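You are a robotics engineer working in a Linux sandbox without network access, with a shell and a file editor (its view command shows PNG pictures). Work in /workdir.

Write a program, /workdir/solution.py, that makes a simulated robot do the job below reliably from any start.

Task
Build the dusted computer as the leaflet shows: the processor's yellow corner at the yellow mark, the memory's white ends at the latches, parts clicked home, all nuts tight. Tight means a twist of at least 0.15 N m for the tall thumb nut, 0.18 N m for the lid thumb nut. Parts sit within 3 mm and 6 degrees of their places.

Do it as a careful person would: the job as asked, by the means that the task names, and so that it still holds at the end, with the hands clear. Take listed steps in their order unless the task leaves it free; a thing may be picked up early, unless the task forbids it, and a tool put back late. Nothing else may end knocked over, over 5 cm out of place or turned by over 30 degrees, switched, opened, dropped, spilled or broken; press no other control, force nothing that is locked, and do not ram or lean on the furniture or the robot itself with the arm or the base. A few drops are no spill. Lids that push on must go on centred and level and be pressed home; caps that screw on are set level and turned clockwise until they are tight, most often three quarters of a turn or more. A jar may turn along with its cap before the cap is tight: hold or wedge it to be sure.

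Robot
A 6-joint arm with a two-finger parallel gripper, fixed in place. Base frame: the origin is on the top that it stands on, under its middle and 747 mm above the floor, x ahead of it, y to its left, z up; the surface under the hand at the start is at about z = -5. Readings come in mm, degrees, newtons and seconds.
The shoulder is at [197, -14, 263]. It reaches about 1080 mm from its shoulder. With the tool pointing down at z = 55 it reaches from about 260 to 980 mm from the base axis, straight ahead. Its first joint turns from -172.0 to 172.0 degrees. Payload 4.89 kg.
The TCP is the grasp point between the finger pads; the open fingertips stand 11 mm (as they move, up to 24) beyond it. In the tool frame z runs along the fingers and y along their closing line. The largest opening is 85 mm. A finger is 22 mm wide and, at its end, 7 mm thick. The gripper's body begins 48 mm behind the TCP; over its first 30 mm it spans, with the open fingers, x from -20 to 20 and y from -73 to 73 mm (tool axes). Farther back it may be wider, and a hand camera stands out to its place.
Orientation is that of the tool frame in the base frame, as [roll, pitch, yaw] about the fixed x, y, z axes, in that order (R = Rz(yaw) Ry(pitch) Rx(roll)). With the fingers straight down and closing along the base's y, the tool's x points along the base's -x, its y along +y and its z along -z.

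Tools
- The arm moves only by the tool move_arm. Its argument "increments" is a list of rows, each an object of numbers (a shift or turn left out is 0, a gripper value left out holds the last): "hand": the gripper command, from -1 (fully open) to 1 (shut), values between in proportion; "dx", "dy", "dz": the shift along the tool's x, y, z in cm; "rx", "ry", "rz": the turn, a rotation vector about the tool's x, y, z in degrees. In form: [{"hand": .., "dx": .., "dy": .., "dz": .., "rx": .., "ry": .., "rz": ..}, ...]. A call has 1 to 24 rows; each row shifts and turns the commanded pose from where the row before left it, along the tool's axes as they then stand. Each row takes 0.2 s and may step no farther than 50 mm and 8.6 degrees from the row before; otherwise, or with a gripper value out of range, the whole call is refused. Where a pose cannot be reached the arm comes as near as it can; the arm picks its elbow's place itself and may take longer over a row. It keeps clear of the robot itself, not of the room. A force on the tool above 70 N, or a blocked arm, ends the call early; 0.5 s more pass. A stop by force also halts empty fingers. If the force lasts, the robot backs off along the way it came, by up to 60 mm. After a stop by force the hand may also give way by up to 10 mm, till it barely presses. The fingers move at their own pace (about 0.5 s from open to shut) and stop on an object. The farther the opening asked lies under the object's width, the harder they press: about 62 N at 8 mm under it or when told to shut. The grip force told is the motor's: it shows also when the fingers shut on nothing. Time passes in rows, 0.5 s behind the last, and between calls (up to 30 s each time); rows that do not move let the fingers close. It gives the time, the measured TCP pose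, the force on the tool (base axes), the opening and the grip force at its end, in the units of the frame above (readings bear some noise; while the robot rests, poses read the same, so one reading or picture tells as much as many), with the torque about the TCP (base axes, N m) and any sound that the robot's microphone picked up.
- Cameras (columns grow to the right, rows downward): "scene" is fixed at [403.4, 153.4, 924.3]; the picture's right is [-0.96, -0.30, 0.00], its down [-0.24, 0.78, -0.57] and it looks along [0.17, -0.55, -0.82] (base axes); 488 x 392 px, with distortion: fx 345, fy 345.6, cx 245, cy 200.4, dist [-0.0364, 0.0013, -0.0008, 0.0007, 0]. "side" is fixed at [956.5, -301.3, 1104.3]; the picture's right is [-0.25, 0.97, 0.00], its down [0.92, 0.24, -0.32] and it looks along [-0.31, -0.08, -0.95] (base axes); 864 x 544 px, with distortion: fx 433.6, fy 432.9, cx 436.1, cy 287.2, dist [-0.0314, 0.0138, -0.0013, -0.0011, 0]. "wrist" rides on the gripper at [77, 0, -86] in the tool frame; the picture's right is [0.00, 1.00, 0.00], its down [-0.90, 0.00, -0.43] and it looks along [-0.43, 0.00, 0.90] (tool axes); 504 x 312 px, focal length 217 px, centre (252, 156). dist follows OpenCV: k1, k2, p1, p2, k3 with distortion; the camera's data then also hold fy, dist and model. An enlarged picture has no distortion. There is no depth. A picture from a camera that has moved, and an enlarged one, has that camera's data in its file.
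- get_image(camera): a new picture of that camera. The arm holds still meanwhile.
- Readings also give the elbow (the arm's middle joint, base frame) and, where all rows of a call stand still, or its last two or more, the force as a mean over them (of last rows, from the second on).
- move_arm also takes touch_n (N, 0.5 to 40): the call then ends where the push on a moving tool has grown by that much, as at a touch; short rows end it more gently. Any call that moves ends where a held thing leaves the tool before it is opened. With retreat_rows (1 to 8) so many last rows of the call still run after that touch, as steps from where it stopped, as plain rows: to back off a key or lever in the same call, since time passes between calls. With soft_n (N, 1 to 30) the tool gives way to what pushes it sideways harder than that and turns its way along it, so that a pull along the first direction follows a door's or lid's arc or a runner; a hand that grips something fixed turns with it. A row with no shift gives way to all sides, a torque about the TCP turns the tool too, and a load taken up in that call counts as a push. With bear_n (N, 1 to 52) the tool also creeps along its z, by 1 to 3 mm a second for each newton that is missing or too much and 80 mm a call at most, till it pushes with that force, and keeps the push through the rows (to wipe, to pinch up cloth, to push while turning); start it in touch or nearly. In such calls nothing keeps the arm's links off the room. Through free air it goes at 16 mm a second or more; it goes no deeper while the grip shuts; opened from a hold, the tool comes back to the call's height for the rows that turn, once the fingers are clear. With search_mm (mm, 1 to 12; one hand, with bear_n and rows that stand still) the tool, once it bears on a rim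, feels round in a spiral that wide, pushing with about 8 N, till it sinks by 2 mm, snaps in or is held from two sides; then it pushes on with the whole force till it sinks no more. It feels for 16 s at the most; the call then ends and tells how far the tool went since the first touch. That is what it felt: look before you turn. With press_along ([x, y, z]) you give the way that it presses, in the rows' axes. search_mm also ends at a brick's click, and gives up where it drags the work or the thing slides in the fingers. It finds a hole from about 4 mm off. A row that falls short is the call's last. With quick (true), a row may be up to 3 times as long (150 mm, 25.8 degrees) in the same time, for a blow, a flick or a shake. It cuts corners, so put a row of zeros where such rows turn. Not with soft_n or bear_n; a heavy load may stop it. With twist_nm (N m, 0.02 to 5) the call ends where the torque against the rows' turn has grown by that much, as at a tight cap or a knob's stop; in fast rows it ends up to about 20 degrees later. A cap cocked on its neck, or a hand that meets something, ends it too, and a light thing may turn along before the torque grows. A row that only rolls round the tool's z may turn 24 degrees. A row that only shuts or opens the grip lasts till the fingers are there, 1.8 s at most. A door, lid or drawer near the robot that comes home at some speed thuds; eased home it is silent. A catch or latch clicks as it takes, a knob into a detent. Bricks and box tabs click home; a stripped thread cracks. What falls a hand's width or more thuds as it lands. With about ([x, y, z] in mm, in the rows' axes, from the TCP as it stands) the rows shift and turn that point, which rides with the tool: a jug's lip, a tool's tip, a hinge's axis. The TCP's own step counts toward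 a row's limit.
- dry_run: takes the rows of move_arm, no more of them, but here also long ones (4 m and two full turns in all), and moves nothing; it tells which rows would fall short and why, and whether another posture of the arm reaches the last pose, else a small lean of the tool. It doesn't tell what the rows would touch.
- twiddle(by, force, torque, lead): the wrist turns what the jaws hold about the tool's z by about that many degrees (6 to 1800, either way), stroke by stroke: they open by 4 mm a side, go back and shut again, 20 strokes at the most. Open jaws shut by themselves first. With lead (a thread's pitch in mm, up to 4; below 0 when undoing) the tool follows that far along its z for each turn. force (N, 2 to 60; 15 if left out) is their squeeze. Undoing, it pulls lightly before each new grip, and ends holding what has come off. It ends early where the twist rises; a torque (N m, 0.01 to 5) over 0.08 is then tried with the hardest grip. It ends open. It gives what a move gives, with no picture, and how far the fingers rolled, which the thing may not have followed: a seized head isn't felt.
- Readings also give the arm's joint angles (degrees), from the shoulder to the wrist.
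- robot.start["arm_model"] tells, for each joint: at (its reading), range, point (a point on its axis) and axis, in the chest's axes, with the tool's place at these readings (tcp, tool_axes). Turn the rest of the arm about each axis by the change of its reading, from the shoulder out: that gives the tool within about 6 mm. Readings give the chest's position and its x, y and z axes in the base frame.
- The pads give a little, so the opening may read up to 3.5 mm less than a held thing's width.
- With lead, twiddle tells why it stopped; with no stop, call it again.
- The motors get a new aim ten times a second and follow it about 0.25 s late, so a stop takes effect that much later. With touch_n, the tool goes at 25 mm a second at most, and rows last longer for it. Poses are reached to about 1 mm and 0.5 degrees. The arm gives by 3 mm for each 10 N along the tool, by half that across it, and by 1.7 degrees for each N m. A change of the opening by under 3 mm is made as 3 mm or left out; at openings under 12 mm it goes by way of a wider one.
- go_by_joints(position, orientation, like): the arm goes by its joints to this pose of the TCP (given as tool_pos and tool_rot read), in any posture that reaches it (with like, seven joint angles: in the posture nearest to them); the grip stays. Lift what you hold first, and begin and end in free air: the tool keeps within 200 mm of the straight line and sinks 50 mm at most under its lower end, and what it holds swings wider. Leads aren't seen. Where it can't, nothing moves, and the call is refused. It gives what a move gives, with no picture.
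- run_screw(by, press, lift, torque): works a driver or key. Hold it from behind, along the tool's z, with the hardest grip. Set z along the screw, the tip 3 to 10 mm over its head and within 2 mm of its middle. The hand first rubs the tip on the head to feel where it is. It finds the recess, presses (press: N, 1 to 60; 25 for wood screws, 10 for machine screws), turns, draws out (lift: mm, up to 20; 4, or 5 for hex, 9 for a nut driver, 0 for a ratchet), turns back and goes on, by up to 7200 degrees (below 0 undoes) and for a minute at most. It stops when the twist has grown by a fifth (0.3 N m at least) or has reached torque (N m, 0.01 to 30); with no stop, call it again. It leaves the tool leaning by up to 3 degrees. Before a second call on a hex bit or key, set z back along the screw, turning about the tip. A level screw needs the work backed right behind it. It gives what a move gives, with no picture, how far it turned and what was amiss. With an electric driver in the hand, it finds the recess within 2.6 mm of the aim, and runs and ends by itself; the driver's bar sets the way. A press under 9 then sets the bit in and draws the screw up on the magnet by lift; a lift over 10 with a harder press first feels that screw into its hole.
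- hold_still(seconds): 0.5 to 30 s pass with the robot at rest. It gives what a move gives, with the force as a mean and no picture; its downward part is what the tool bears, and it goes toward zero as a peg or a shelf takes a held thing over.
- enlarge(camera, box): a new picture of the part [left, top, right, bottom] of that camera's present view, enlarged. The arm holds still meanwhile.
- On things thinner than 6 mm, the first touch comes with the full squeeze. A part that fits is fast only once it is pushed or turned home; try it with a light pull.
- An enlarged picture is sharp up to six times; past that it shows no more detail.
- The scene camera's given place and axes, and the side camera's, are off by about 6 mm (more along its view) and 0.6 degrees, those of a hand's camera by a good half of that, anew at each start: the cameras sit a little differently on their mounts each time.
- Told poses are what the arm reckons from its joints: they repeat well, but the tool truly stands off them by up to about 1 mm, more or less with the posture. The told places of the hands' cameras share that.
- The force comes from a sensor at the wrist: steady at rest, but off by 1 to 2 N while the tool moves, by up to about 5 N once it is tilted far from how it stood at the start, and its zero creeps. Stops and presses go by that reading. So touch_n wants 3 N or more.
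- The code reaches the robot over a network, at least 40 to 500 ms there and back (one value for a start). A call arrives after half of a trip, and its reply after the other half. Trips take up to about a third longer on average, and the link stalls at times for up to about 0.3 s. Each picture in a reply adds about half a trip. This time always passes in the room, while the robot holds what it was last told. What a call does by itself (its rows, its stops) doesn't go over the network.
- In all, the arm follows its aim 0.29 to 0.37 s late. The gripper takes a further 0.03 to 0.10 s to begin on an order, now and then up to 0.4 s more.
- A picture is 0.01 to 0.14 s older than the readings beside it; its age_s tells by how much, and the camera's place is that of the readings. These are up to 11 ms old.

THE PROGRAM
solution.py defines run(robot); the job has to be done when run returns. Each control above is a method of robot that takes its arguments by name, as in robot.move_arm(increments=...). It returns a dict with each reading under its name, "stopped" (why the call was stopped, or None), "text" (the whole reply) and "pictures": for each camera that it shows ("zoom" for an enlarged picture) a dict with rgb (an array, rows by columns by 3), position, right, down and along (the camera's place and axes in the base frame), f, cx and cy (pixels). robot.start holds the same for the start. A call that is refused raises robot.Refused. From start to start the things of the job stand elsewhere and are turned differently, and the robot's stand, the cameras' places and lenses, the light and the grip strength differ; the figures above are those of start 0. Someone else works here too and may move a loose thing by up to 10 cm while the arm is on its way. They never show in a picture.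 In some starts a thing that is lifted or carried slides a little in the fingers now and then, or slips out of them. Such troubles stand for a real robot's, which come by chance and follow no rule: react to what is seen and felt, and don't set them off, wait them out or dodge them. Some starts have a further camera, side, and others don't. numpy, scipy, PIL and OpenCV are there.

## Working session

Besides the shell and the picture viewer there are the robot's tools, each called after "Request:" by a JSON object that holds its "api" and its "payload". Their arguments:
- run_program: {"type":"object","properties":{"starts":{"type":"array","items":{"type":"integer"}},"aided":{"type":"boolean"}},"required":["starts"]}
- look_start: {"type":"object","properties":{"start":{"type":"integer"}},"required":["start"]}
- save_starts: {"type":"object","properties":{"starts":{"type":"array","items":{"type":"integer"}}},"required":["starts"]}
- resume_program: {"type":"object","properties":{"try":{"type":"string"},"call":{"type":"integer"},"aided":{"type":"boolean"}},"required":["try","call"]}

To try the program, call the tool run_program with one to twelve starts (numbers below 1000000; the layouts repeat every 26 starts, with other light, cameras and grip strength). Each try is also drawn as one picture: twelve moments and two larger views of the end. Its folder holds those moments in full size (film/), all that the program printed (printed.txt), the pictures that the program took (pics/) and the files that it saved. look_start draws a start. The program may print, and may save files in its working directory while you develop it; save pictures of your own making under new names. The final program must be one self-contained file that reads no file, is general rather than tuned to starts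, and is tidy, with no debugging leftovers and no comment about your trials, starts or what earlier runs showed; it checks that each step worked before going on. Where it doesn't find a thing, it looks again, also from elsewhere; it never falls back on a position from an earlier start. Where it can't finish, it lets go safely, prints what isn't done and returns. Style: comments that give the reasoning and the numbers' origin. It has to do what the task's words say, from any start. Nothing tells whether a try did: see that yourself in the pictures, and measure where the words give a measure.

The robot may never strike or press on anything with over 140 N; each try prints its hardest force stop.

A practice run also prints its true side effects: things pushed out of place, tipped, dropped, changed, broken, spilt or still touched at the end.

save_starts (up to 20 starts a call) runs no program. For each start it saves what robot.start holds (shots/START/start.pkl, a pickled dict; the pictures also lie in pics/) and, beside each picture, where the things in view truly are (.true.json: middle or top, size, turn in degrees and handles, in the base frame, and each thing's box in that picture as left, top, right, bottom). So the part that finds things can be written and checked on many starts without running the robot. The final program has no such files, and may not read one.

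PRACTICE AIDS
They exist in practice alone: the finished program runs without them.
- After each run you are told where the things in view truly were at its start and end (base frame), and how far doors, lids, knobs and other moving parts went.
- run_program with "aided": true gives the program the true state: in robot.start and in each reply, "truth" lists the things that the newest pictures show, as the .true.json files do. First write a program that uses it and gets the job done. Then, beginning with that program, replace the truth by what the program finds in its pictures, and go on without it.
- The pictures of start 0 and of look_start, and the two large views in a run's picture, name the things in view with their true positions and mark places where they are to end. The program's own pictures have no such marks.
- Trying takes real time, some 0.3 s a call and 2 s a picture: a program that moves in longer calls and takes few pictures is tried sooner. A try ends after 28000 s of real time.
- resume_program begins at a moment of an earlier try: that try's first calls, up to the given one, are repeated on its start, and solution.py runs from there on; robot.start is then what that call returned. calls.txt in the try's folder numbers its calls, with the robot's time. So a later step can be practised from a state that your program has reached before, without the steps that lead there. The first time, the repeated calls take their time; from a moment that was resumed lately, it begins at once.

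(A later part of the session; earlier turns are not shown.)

View /workdir/out/m.png

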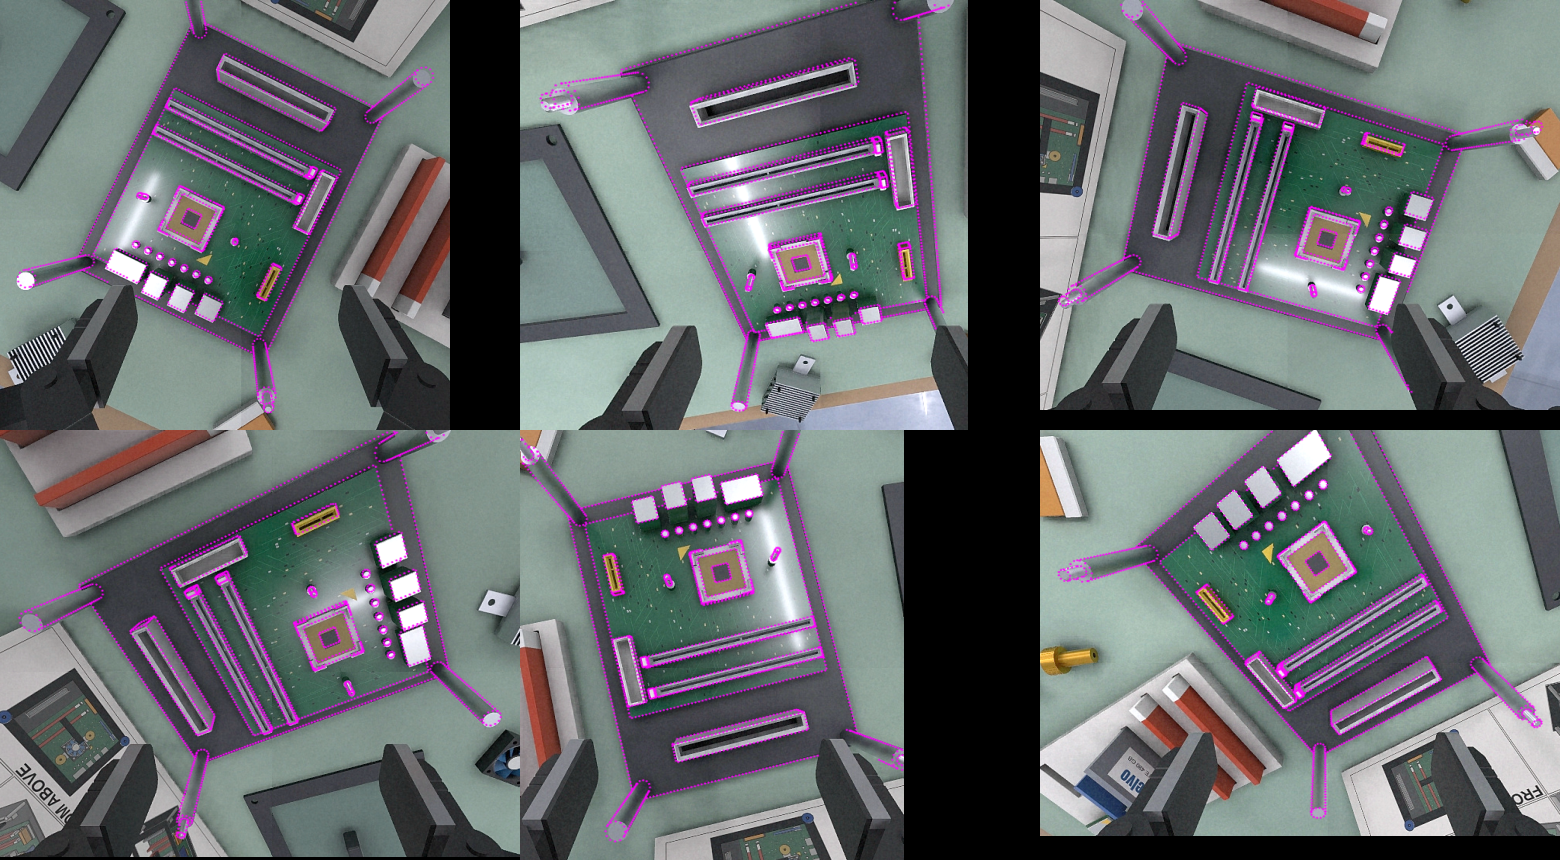

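```bash
cd /workdir && wc -l src/*.py && sed -n 1,175p src/75_eyes.py
```

```text
    25 src/00_head.py
    78 src/10_geometry.py
   123 src/20_shape.py
   301 src/30_vision.py
   169 src/35_search.py
    62 src/40_kinematics.py
   279 src/50_things.py
   279 src/55_kit.py
   174 src/60_arm.py
   275 src/70_bench.py
   335 src/75_eyes.py
   361 src/80_builder.py
  2461 total
# -------------------------------------------------------------------- eyes

SURE, LIKELY = 0.7, 0.5  # merits of a sighting; look-alikes reach about 0.5
NEAR, FAR = 120, 240  # how far round a place a search goes; someone may move a thing by 100 mm
SURVEY_HEIGHT = 540  # of the camera: the whole mat is in view and the hand is well above the leaflet


class Astray(Trouble):
    """A thing is not where it was thought to be."""

    def __init__(self, thing):
        super().__init__(f"the {thing.name} was not where it should be")
        self.thing = thing


class Eyes:
    """Finding things with the cameras."""

    def __init__(self, bench):
        self.bench, self.arm = bench, bench.arm

    def tool_for(self, eye, heading, lean):
        """The tool pose that puts the camera at a place; at a lean of 25 it looks straight down."""
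        return flat(*eye, heading) @ turn(X, 180) @ turn(Y, lean) @ shift(*-self.arm.lens[:3, 3])

    def sightings(self, thing, view, middle, radius, most=6):
        """A thing's fits in a view, as it usually rests on the plane through a middle."""
        fits = sightings(view, thing.shape, thing.usual, thing.period if thing.usual is UPRIGHT else 360,
                         middle, radius, self.bench.screens(*self.bench.load(thing)), most)
        twins = [t.middle for t in self.bench.parts if t is not thing and t.name == thing.name and not t.missing]
        return [fit for fit in fits if all(norm(apply(fit.T, thing.corners().mean(0)) - twin) > 15 for twin in twins)]

    def surveys(self, places):
        """Panoramas from high above each place, looking four ways."""
        root = self.arm.kinematics.root[:2]
        for place in places:
            way = place[:2] - root
            eye = (*(root + way * np.clip(norm(way), 450, 620) / norm(way)), SURVEY_HEIGHT)
            tools = [self.tool_for(eye, bearing(way) + heading, 20) for heading in (20, 100, 190, 280)]
            tools = [tool for tool in tools if self.bench.is_free(tool)]
            while tools:
                tools.sort(key=self.bench.effort)
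                with suppress(Blocked):  # a view from on the way there will do
                    self.bench.travel(tools.pop(0))
                view = self.arm.picture(3, tiles=(3, 3))
                DEV.keep("survey", [view])
                yield view

    def find(self, things, views):
        """Go through views, and add more, till all the things have been seen for sure."""
        best = {thing: Fit(None, 0, 0) for thing in things}
        for thing in things:
            thing.missing = True
        for view in itertools.chain(list(views), self.surveys(self.lookouts())):
            for thing in things:
                if thing.missing:
                    middle = (*self.bench.frame.T[:2, 3], self.bench.height)
                    best[thing] = best_of([best[thing], *self.sightings(thing, view, middle, 680)])
                    if best[thing].merit > SURE:
                        self.bench.move(thing, best[thing].T)
                        views += [view] * (view not in views)
            if not any(thing.missing for thing in things):
                break
        for thing in things:
            if best[thing].T is not None:  # even a poor sighting tells where to look first
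                thing.T, thing.missing = best[thing].T, best[thing].merit < LIKELY
            DEV.seen("find", thing, best[thing])

    def find_frame(self):
        """The fixed cameras tell roughly where the frame is; the hand's camera makes sure."""
        frame, hints = self.bench.frame, []
        middle = (*self.arm.kinematics.root[:2], self.bench.height)
        self.arm.line(shift(z=SURVEY_HEIGHT - 110 - self.arm.tool[2, 3]) @ self.arm.tool)
        for camera in self.arm.robot.start["pictures"]:
            view = View(self.arm.robot.get_image(camera=camera)["pictures"][camera], Mount())
            hints += self.sightings(frame, view, middle, 950)[:1]
        places = [fit.T[:3, 3] for fit in sorted(hints, key=lambda fit: -fit.merit) if fit.merit > 0.1]
        DEV.log("hints", [(fit.merit, fit.T[:2, 3]) for fit in hints])
        for view in self.surveys(places + [self.arm.tool[:3, 3]]):
            # Neither the table's height nor the camera's is known well yet, so a sighting is fitted more freely.
            fits = [fit_closely([view], frame.shape, fit.T, (10, 10, 15, 0.4, 0.4, 2), (), UPRIGHT)
                    for fit in self.sightings(frame, view, middle, 950)[:2]]
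            fit = max(fits, key=lambda fit: fit.support, default=None)
            if fit and fit.support > 0.6:
                self.bench.move(frame, level(fit.T))
                self.bench.height = frame.T[2, 3]
                beside = view.project(1.12 * frame.shape.surround["not dark"], frame.T)
                self.arm.mount.mat = np.median(sample(view.rgb, beside), axis=0)
                red, blue, *_ = np.median(sample(view.hues, view.project(frame.shape.spots["dark"], frame.T)), axis=0)
                self.arm.mount.cast = np.float32([red + 0.08, 0, blue - 0.07])  # the base is a slightly bluish grey
                DEV.seen("find", frame, fit)
                return
        raise Trouble("the frame is nowhere to be seen")

    def circle(self, points):
        """Views of some points from all sides, or as nearly so as the arm gets."""
        bench, middle, views = self.bench, points.mean(0), []
        outward = bearing(middle - self.arm.kinematics.root)
        for heading, lean in ((320, 25), (280, -5), (220, 45), (180, 0), (100, 40), (80, 0), (30, 5)):
            for tip, distance, share in itertools.product((0, -15, 15, -30, -45), (270, 330, 400), (1, 0.5, 0)):
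                tool = self.tool_for((0, 0, 0), heading, 15 + share * (lean - 15))
                tool = flat(*middle, outward) @ turn(Y, tip) @ tool
                tool = shift(*-distance * (tool @ self.arm.lens @ turn(X, 8))[:3, 2]) @ tool
                if bench.is_free(tool, 2 * TRAVEL_MARGIN) and self.arm.kinematics.solve(tool)[0][3] < EASY_BEND:
                    with suppress(Blocked):  # the other views will do
                        bench.travel(tool)
                        views.append(self.arm.close_up(points))
                        if bench.held:
                            views[-1].blinds.append((bench.held.shape, self.arm.tool @ bench.in_hand))
                    break
        return views

    def calibrate(self):
        """Fit the camera's mounting error and the frame's pose to views of the frame from all sides."""
        bench, frame = self.bench, self.bench.frame
        views = self.circle(apply(frame.T, frame.corners(8) * (1, 1, 0.5)))
        for reach in (16, 8, 4):
            fit = fit_edges(views, frame.shape, frame.T, (10, 10, 10, 0.05, 0.05, 2), reach, mount=self.arm.mount)
            frame.T = level(fit.T)
        DEV.keep("calib", views)
        DEV.seen("calib", frame, fit, len(views), to_twist(self.arm.mount.error))
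        if fit.support < 0.7 or len(views) < 4:
            raise Trouble("the views of the frame do not agree")
        bench.height = frame.T[2, 3]

    def lookouts(self):
        """Places from above which the table can be searched."""
        T, half = self.bench.mat
        return sorted((apply(T, (*(0.7 * half * corner), 0)) for corner in (*CORNERS, (0, 0))), key=norm)

    def get_bearings(self):
        """Find everything on the table."""
        bench = self.bench
        self.find_frame()
        views = list(self.surveys([bench.frame.T[:3, 3]]))
        self.map_mat(views)
        fixtures = [bench.holder, bench.leaflet]
        self.find(fixtures, views)
        for thing in fixtures:
            if thing.missing:
                raise Trouble(f"the {thing.name} is nowhere to be seen")
        mat, half = bench.mat
        if apply(inv(mat), bench.leaflet.T[:3, 3])[1] < 0:
            mat = mat @ turn(Z, 180)
        bench.walls.append((wall_shape(), mat @ shift(y=-half[1])))
        self.calibrate()
        self.map_mat(views)
        self.find([bench.holder, *(part for part in bench.parts if part.berth is None)], views)
        for part in bench.parts:
            if part.berth is not None:
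                bench.move(part, part.berth.pose)
                part.on, part.doubt = bench.holder, part.play

    def map_mat(self, views):
        """Note the mat's outline: the patch of its colour that lies round the frame."""
        steps = np.arange(-700, 700, 4)
        cells = lattice(steps, steps, (0,)) + self.bench.frame.T[:3, 3]
        is_mat = np.any([view.inside(view.project(cells)) & (view.likeness("mat", cells) > 0.7)
                         for view in views], axis=0)
        grid = cv2.erode(is_mat.reshape(len(steps), -1).astype(np.uint8), np.ones((3, 3)))
        labels = cv2.connectedComponents(grid)[1].ravel()
        beside = labels[self.bench.frame.shape.distance(apply(inv(self.bench.frame.T), cells)) < 20]
        middle, size, heading = cv2.minAreaRect(np.float32(cells[np.isin(labels, beside[beside > 0]), :2]))
        lengthwise = flat(*middle, self.bench.height, heading + 90 * (size[0] < size[1]))
        self.bench.mat = lengthwise, np.array([max(size), min(size)]) / 2

    def check(self, thing, views):
        """Whether views from all sides leave a thing about where it was; if they show it nudged, note that."""
        doubt = ANYHOW if thing in self.bench.parts else ON_THE_MAT
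        fit = fit_edges(views, thing.shape, thing.T, doubt, 3, self.bench.screens(thing), inv(thing.rest))
        DEV.seen("check", thing, fit)
        if fit.count < len(thing.shape.points) / 2:  # too little of it shows
            return True
        # Such views are taken from afar, and agree with each other to about 2 mm.
        if fit.support > 0.6 and norm(apply(fit.T, thing.corners()) - apply(thing.T, thing.corners())).mean() > 4:
```

```bash
cd /workdir && cat src/30_vision.py && cat tools/st.py
```

```text
# ------------------------------------------------------------------ vision

def camera_pose(picture):
    axes = np.array([picture["right"], picture["down"], picture["along"]], float).T
    return pose(Rotation.from_matrix(axes).as_matrix(), picture["position"])


def sample(image, pixels):
    """Bilinear samples at an array of pixel positions (pixel centres lie at halves)."""
    flat_pixels = (pixels.reshape(-1, 2) - 0.5).astype(np.float32)
    padded = np.zeros((-(-max(len(flat_pixels), 1) // 1024) * 1024, 2), np.float32)
    padded[:len(flat_pixels)] = flat_pixels
    values = cv2.remap(image, padded.reshape(-1, 1024, 2), None, cv2.INTER_LINEAR, borderMode=cv2.BORDER_REPLICATE)
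    return values.reshape(len(padded), -1)[:len(flat_pixels)].reshape(pixels.shape[:-1] + image.shape[2:])


class Mount:
    """How a camera truly sits against how it is told to, its colour cast, and the mat's colour in its pictures."""

    def __init__(self):
        self.error = np.eye(4)
        self.cast = np.zeros(3, np.float32)  # logarithms of its gains for red, green and blue
        self.mat = None


class View:
    """A picture with its camera. Blinds are (shape, pose) pairs that stand in its way."""

    def __init__(self, picture, mount, blinds=()):
        self.rgb = np.asarray(picture["rgb"])
        self.told, self.mount, self.blinds = camera_pose(picture), mount, list(blinds)
        self.focal, self.centre = picture["f"], np.array([picture["cx"], picture["cy"]])
        self.size = np.array(self.rgb.shape[1::-1])
        self.mat = np.log(np.float32(np.median(self.rgb, (0, 1)) if mount.mat is None else mount.mat) + 4) - mount.cast
        # The root evens out contrast between dark and bright things; the
        # scaling evens out the exposure.
        bright = max(np.percentile(self.rgb, 90), 30)
        self.tones = cv2.GaussianBlur(np.sqrt(self.rgb / bright).astype(np.float32), (0, 0), 0.7)

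    @property
    def camera(self):
        return self.told @ self.mount.error

    @cached_property
    def hues(self):
        """For each pixel the logarithms of red / green, blue / green and brightness / the mat's,
        and how much that brightness varies within a few millimetres."""
        logs = np.log(cv2.GaussianBlur(self.rgb.astype(np.float32), (0, 0), 0.8) + 4) - self.mount.cast
        bright = logs.mean(2) - self.mat.mean()
        width = 2 * self.focal / max(self.told[2, 3], 100)
        ripple = cv2.GaussianBlur(abs(bright - cv2.GaussianBlur(bright, (0, 0), width / 2)), (0, 0), 1.5 * width)
        return np.dstack([logs[..., 0] - logs[..., 1], logs[..., 2] - logs[..., 1], bright, ripple])

    def likeness(self, colour, points=None, shaded=False):
        """How like a colour the picture is, at points or all over, from 0 to 1; "not ..." is the reverse."""
        if colour.startswith("not "):
            return 1 - self.likeness(colour[4:], points)
        hues = self.hues if points is None else sample(self.hues, self.project(points))
        if colour == "striped":
            return np.clip(hues[..., 3] / 0.08 - 0.4, 0, 1)
        if colour == "mat":
            beyond = (hues[..., :3] - (self.mat[[0, 2, 1]] - self.mat[1])) ** 2 / MAT_RANGE ** 2
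        else:
            low, high = np.float32(COLOURS[colour]).T
            beyond = (hues[..., :3] - np.clip(hues[..., :3], low - np.outer(shaded, SHADE), high)) / HUE_BLUR
        return np.exp(-np.einsum("...k,...k", beyond, beyond))

    def project(self, points, T=None, camera=None):
        to_camera = inv(self.camera if camera is None else camera)
        local = apply(to_camera if T is None else to_camera @ T, points)
        return self.centre + self.focal * local[..., :2] / np.maximum(local[..., 2:], 1)

    def inside(self, pixels, margin=2):
        return ((pixels > margin) & (pixels < self.size - margin)).all(-1)

    def on_plane(self, pixels, height):
        """Where the sight lines through pixels meet a level plane."""
        slopes = (np.asarray(pixels, float) - self.centre) / self.focal
        rays = np.concatenate([slopes, np.ones_like(slopes[..., :1])], -1) @ self.camera[:3, :3].T
        eye = self.camera[:3, 3]
        return eye + rays * (height - eye[2]) / np.minimum(rays[..., 2:], -1e-3)

    def scale(self, point):
        """Pixels for each millimetre at a point."""
        return self.focal / max(apply(inv(self.camera), point)[2], 1)

    def sees(self, points, shape, T, others=()):
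        """Which of a shape's points are in the picture with nothing before them."""
        eye = self.camera[:3, 3]
        seen = self.inside(self.project(points, T))
        seen[seen] = ~shape.hides(points[seen], apply(inv(T), eye))
        for other, place in [*self.blinds, *others]:
            seen[seen] = ~other.hides(apply(inv(place) @ T, points[seen]), apply(inv(place), eye), 0.3)
        return seen

    def faces(self, spots, shape, T, others=()):
        """Which of a shape's spots show their colour: those seen at more than a grazing 12 degrees."""
        if shape.distance(spots).min() < -1:  # spots inside a thing stand for its whole body
            return self.sees(spots, Shape(1), T, others)
        sight = apply(inv(T), self.camera[:3, 3]) - spots
        return self.sees(spots, shape, T, others) & (shape.distance(spots + 3 * sight / norm(sight)[:, None]) > 0.6)

    def outline(self, shape, T, others=()):
        """A shape's visible edge points (own frame), their pixels and their normals in the picture."""
        points, tangents = shape.outline(apply(inv(T), self.camera[:3, 3]))
        seen = self.sees(points, shape, T, others)
        points, tangents = points[seen], tangents[seen]
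        pixels = self.project(points, T)
        along = self.project(points + 0.1 * tangents, T) - pixels
        # An edge that points at the eye shrinks to a dot and has no direction.
        keep = norm(along) > 0.025 * self.scale(T[:3, 3])
        along = along[keep] / norm(along[keep])[:, None]
        return points[keep], pixels[keep], along[:, ::-1] * (1, -1)

    def edges_near(self, pixels, normals, reach):
        """The offset along each normal to the likeliest edge, and that edge's contrast."""
        steps = np.arange(-int(reach) - 2, int(reach) + 3)
        tangents = normals[:, ::-1] * (-1, 1)
        across = pixels[:, None] + steps[:, None] * normals[:, None]
        profile = sum(sample(self.tones, across + k * tangents[:, None]) for k in (-3, -1.5, 0, 1.5, 3)) / 5
        slope = norm(profile[:, 2:] - profile[:, :-2])
        left, middle, right = slope[:, :-2], slope[:, 1:-1], slope[:, 2:]
        peaks = (middle >= left) & (middle > right)
        # Nearness counts as well as contrast, or a bold neighbour would win over the true edge.
        merit = peaks * np.sqrt(np.maximum(middle - FAINT_EDGE / 2, 0)) * np.exp(-(steps[2:-2] / reach) ** 2)
        best = np.arange(len(pixels)), merit.argmax(1)
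        bend = np.minimum(left[best] - 2 * middle[best] + right[best], -1e-6)
        offset = steps[2:-2][best[1]] + np.clip(0.5 * (left[best] - right[best]) / bend, -0.5, 0.5)
        return offset, middle[best] * (merit[best] > 0)


FAINT_EDGE = 0.035  # contrast in tones over two pixels; the grain reaches about half of it


class Fit:
    """A fitted pose, with the share of its edge points that have an edge close by."""

    def __init__(self, T, support, count):
        self.T, self.support, self.count, self.merit = T, support, count, 0.0


def best_of(fits):
    return max(fits, key=lambda fit: fit.merit, default=Fit(None, 0.0, 0))


def match_edges(views, shape, T, reach_mm, others):
    matches = []
    for view in views:
        points, pixels, normals = view.outline(shape, T, others)
        if len(points):
            scale = view.scale(apply(T, points.mean(0)))
            reach = max(2.0, reach_mm * scale)
            offset, contrast = view.edges_near(pixels, normals, reach)
            weight = np.clip(contrast / FAINT_EDGE - 0.7, 0, 2) / 2
            matches.append((view, points, normals, pixels + offset[:, None] * normals, weight, reach, scale))
    return matches


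def fit_edges(views, shape, guess, doubt, reach_mm, others=(), pivot=np.eye(4), mount=None, start=np.zeros(6)):
    """Move a shape from a guessed pose till its edges lie on those in the pictures.

    doubt gives how far the guess may be off (three shifts, three turns) in the
    frame pivot, which is fixed to the shape; it holds what a picture cannot
    tell. With mount, the camera's mounting error is fitted along with it.
    """
    doubt = np.r_[doubt, MOUNT_DOUBT] if mount else np.asarray(doubt, float)
    x = np.r_[start, to_twist(mount.error)] if mount else start

    def placed(x):
        return guess @ pivot @ from_twist(x[:6]) @ inv(pivot)

    def misses(x):
        T = placed(x)
        return np.concatenate([
            ((view.project(points, T, view.told @ from_twist(x[6:]) if mount else None) - found) * normals).sum(1)
            for view, points, normals, found, *_ in matches])

    reaches = [reach_mm]
    while reaches[-1] > 0.4:
        reaches.append(0.7 * reaches[-1])
    for reach in reaches + reaches[-1:]:
        matches = match_edges(views, shape, placed(x), reach, others)
        if sum(len(match[1]) for match in matches) < 12:
            return Fit(guess, 0.0, 0)
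        weight, width, scale = (np.concatenate([np.broadcast_to(m[k], len(m[1])) for m in matches]) for k in (4, 5, 6))
        miss = misses(x)
        slopes = np.array([(misses(x + step) - miss) / 0.01 for step in 0.01 * np.eye(len(x))]).T
        for _ in range(4):
            # Neighbouring points share their errors, so each counts as a third of the window.
            trust = weight / (1 + (miss / (0.35 * width)) ** 2) ** 2 / (0.35 * width) ** 2
            step = -np.linalg.solve(slopes.T @ (trust[:, None] * slopes) + np.diag(doubt ** -2.0),
                                    slopes.T @ (trust * miss) + x / doubt ** 2)
            x, miss = x + step, miss + slopes @ step
        if mount:
            mount.error = from_twist(x[6:])
    close = (abs(miss) < np.maximum(1.0, 0.3 * scale)) & (weight > 0.15)
    return Fit(placed(x), close.mean(), len(close))


def fit_closely(views, shape, guess, doubt, others, pivot):
    """A fit that is begun from several sides, since a single one can be caught by a neighbouring edge."""
    def offset(fit):
        return to_twist(inv(guess @ pivot) @ fit.T @ pivot)

    def best(starts, reach):
        fits = [fit_edges(views, shape, guess, doubt, reach, others, pivot, start=start) for start in starts]
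        for fit in fits:
            fit.merit = fit.support * colour_score(views, shape, fit.T, others)
        return max(fits, key=lambda fit: fit.support + fit.merit / 4 - 0.02 * norm(offset(fit) / doubt) ** 2)

    # The shifts and turns that move the farthest edges by a millimetre.
    sizes = np.repeat([1, np.degrees(1 / norm(apply(inv(pivot), shape.points)).max())], 3)
    fit = Fit(guess, 0.0, 0)
    for nudge, reach in ((3.5, 2), (2, 1.3), (3.5, 2), (1, 0.8)):
        if nudge == 1 or fit.support < 0.75:
            steps = nudge * np.diag(sizes)[2 * np.array(doubt) > nudge * sizes]
            fit = best(offset(fit) + np.vstack([np.zeros(6), steps, -steps]), reach)
    return fit


MOUNT_DOUBT = (4, 4, 5, 0.4, 0.4, 0.4)  # a hand camera is off by a good 3 mm and 0.3 degrees


# The ranges of View.hues that each colour covers under changing light.
COLOURS = {
    "blue": ((-1.6, -0.22), (0.38, 1.2), (-1.4, 0.3)),
    "dark": ((-0.18, 0.04), (-0.02, 0.2), (-3.0, -0.5)),
    "gold": ((-0.02, 0.28), (-2.5, -0.6), (-1.0, 0.8)),
    "green": ((-1.3, -0.42), (-0.4, 0.0), (-1.3, 0.0)),
    "grey": ((-0.14, 0.04), (-0.02, 0.16), (-0.9, 1.5)),
    "ink": ((-0.7, 0.4), (-0.4, 0.5), (-3.0, -0.55)),
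    "orange": ((0.25, 0.8), (-1.8, -0.33), (-0.7, 0.5)),
    "pale": ((-0.14, 0.04), (-0.05, 0.13), (0.05, 2.0)),
    "paper": ((-0.14, 0.06), (-0.14, 0.14), (-0.3, 2.0)),
    "red": ((0.45, 1.8), (-0.6, 0.3), (-1.3, 0.2)),
}
HUE_BLUR = np.float32([0.1, 0.13, 0.25])
SHADE = np.float32([0, 0, 0.8])  # how much darker a face may be if it does not look up
MAT_RANGE = np.float32([0.09, 0.09, 0.55])


def colour_score(views, shape, T, others=(), surround=()):
    """How well a shape's visible spots have their colours: the geometric mean over its colours."""
    scores = []
    for colour, points in dict(surround, **shape.spots).items():
        shaded = shape.distance(points + 3 * T[2, :3]) < 2
        seen = np.concatenate([view.likeness(colour, apply(T, points), shaded)[view.faces(points, shape, T, others)]
                               for view in views])
        if len(seen):
            scores.append(seen.mean())
    return np.prod(scores) ** (1 / len(scores)) if scores else 0.0


def colour_search(view, shape, rest, period, middle, radius, most):
    """The poses on a level plane, within a radius of a middle, where the spots match best.

    rest is how the thing lies on the plane, and period the turn after which it looks the same.
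    """
    spots = {colour: apply(rest, points) for colour, points in (shape.spots | shape.surround).items()}
    extent = max(norm(points[:, :2]).max() for points in spots.values())
    step = np.clip(extent / 20, 1.5, 4)
    inner, rim = int(radius / step) + 1, int(extent / step) + 2
    corner, side = middle[:2] - (inner + rim) * step, 2 * inner + 1
    lens = np.array([[view.focal, 0, view.centre[0] - 0.5], [0, view.focal, view.centre[1] - 0.5], [0, 0, 1]])
    picture = lru_cache(maxsize=None)(view.likeness)

    @lru_cache(maxsize=None)
    def from_above(colour, height):
        plane = np.array([[step, 0, corner[0]], [0, step, corner[1]], [0, 0, middle[2] + height], [0, 0, 1]])
        return cv2.warpPerspective(picture(colour), lens @ inv(view.camera)[:3] @ plane, (side + 2 * rim,) * 2,
                                   flags=cv2.INTER_LINEAR | cv2.WARP_INVERSE_MAP)

    best, best_heading = np.zeros((2, side, side), np.float32)
    for heading in np.linspace(0, period, int(np.radians(period) * extent / step / 1.5) + 1, endpoint=False):
        score = 1
        for colour, points in spots.items():
            cells = np.rint(apply(turn(Z, heading), points) / step).astype(int)
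            score = score * sum(from_above(colour, k * step)[rim + j:, rim + i:][:side, :side]
                                for i, j, k in cells) / len(cells)
        best_heading[score > best] = heading
        best = np.maximum(best, score)
    found = []
    while len(found) < most and best.max() > 0.3 ** len(spots):
        j, i = np.unravel_index(best.argmax(), best.shape)
        found.append(flat(*(corner + step * (rim + np.array([i, j]))), middle[2], best_heading[j, i]) @ rest)
        cv2.circle(best, (int(i), int(j)), int(extent / step / 4), 0, -1)
    return found


def sightings(view, shape, rest, period, middle, radius, others=(), most=8):
    """Fits of a shape in a view, each with a merit made of its colours and its edges, best first."""
    fits, reach = [], 3 + np.ptp(shape.points) / 60
    for guess in colour_search(view, shape, rest, period, np.asarray(middle, float), radius, most):
        fit = fit_edges([view], shape, guess, (6, 6, 0.05, 0.02, 0.02, 10), reach, others, inv(rest))
        whole = len(shape.points) - shape.hides(shape.points, apply(inv(fit.T), view.camera[:3, 3])).sum()
        colours = colour_score([view], shape, fit.T, others, shape.surround)
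        fit.merit = fit.support * min(1, fit.count / (0.7 * whole)) * colours
        fits.append(fit)
    return sorted(fits, key=lambda fit: -fit.merit)


"helpers: bench from a state file"
exec(open('/workdir/tools/dev.py').read())
class A: pass
def bench_at(r,n):
    f=[f for f in sorted(glob.glob(f'/workdir/runs/{r}/state*')) if int(f[-8:-4])<=n][-1];st=pickle.load(open(f,'rb'))
    a=A();a.kinematics=Kinematics(start(0));a.opening=85;a.mount=Mount();b=Bench(a)
    a.mount.error,a.mount.mat,a.lens,b.height,b.mat=st['error'],st['mat'],st['lens']@st['error'],st['height'],st['free'];b.walls.append((wall_shape(),st['wall']))
    for t,T,m in zip((b.frame,b.holder,b.leaflet,*b.parts),st['T'],st['missing']): t.T=T;t.missing=m
    N={t.name:t for t in (b.frame,b.holder,b.parts[1])}
    for p,d,x,on in zip(b.parts,st['doubt'],st['built'],st['on']): p.doubt=AS_FOUND if d[2:]==AS_FOUND[2:] else d;p.built=x;p.on=N.get(on)
    return b
def fmt(x):
    e=Rotation.from_matrix(x[:3,:3]).as_euler('xyz',degrees=True);return '<%.1f %.1f %.1f|%.1f %.1f %.1f>'%(*x[:3,3],*e)
def why(b,tool,opening,part):
    s=b.arm.kinematics.solve(tool)
    if s is None: return 'no ik'
    o='j%s'%s[0].round().astype(int)
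    for k,(a,c,r) in enumerate(s[2]):
        for w,(wall,T) in enumerate(b.walls):
            d=wall.distance(apply(inv(T),np.linspace(a,c,9))).min()-r-10
            if d<15: o+=' link%d wall%d %.0f'%(k,w,d)
    W=b.walls;b.walls=[];o+=' gap %.1f'%b.clearance(tool,opening,b.obstacles(part));b.walls=W
    return o
class _D:
    def __getattr__(s,n): return (lambda *a:print('    ',*[fmt(x) if getattr(x,'shape',0)==(4,4) else str(x).replace('np.float64','') for x in a])) if n=='log' else (lambda *a,**k:None)
DEV=_D()
```

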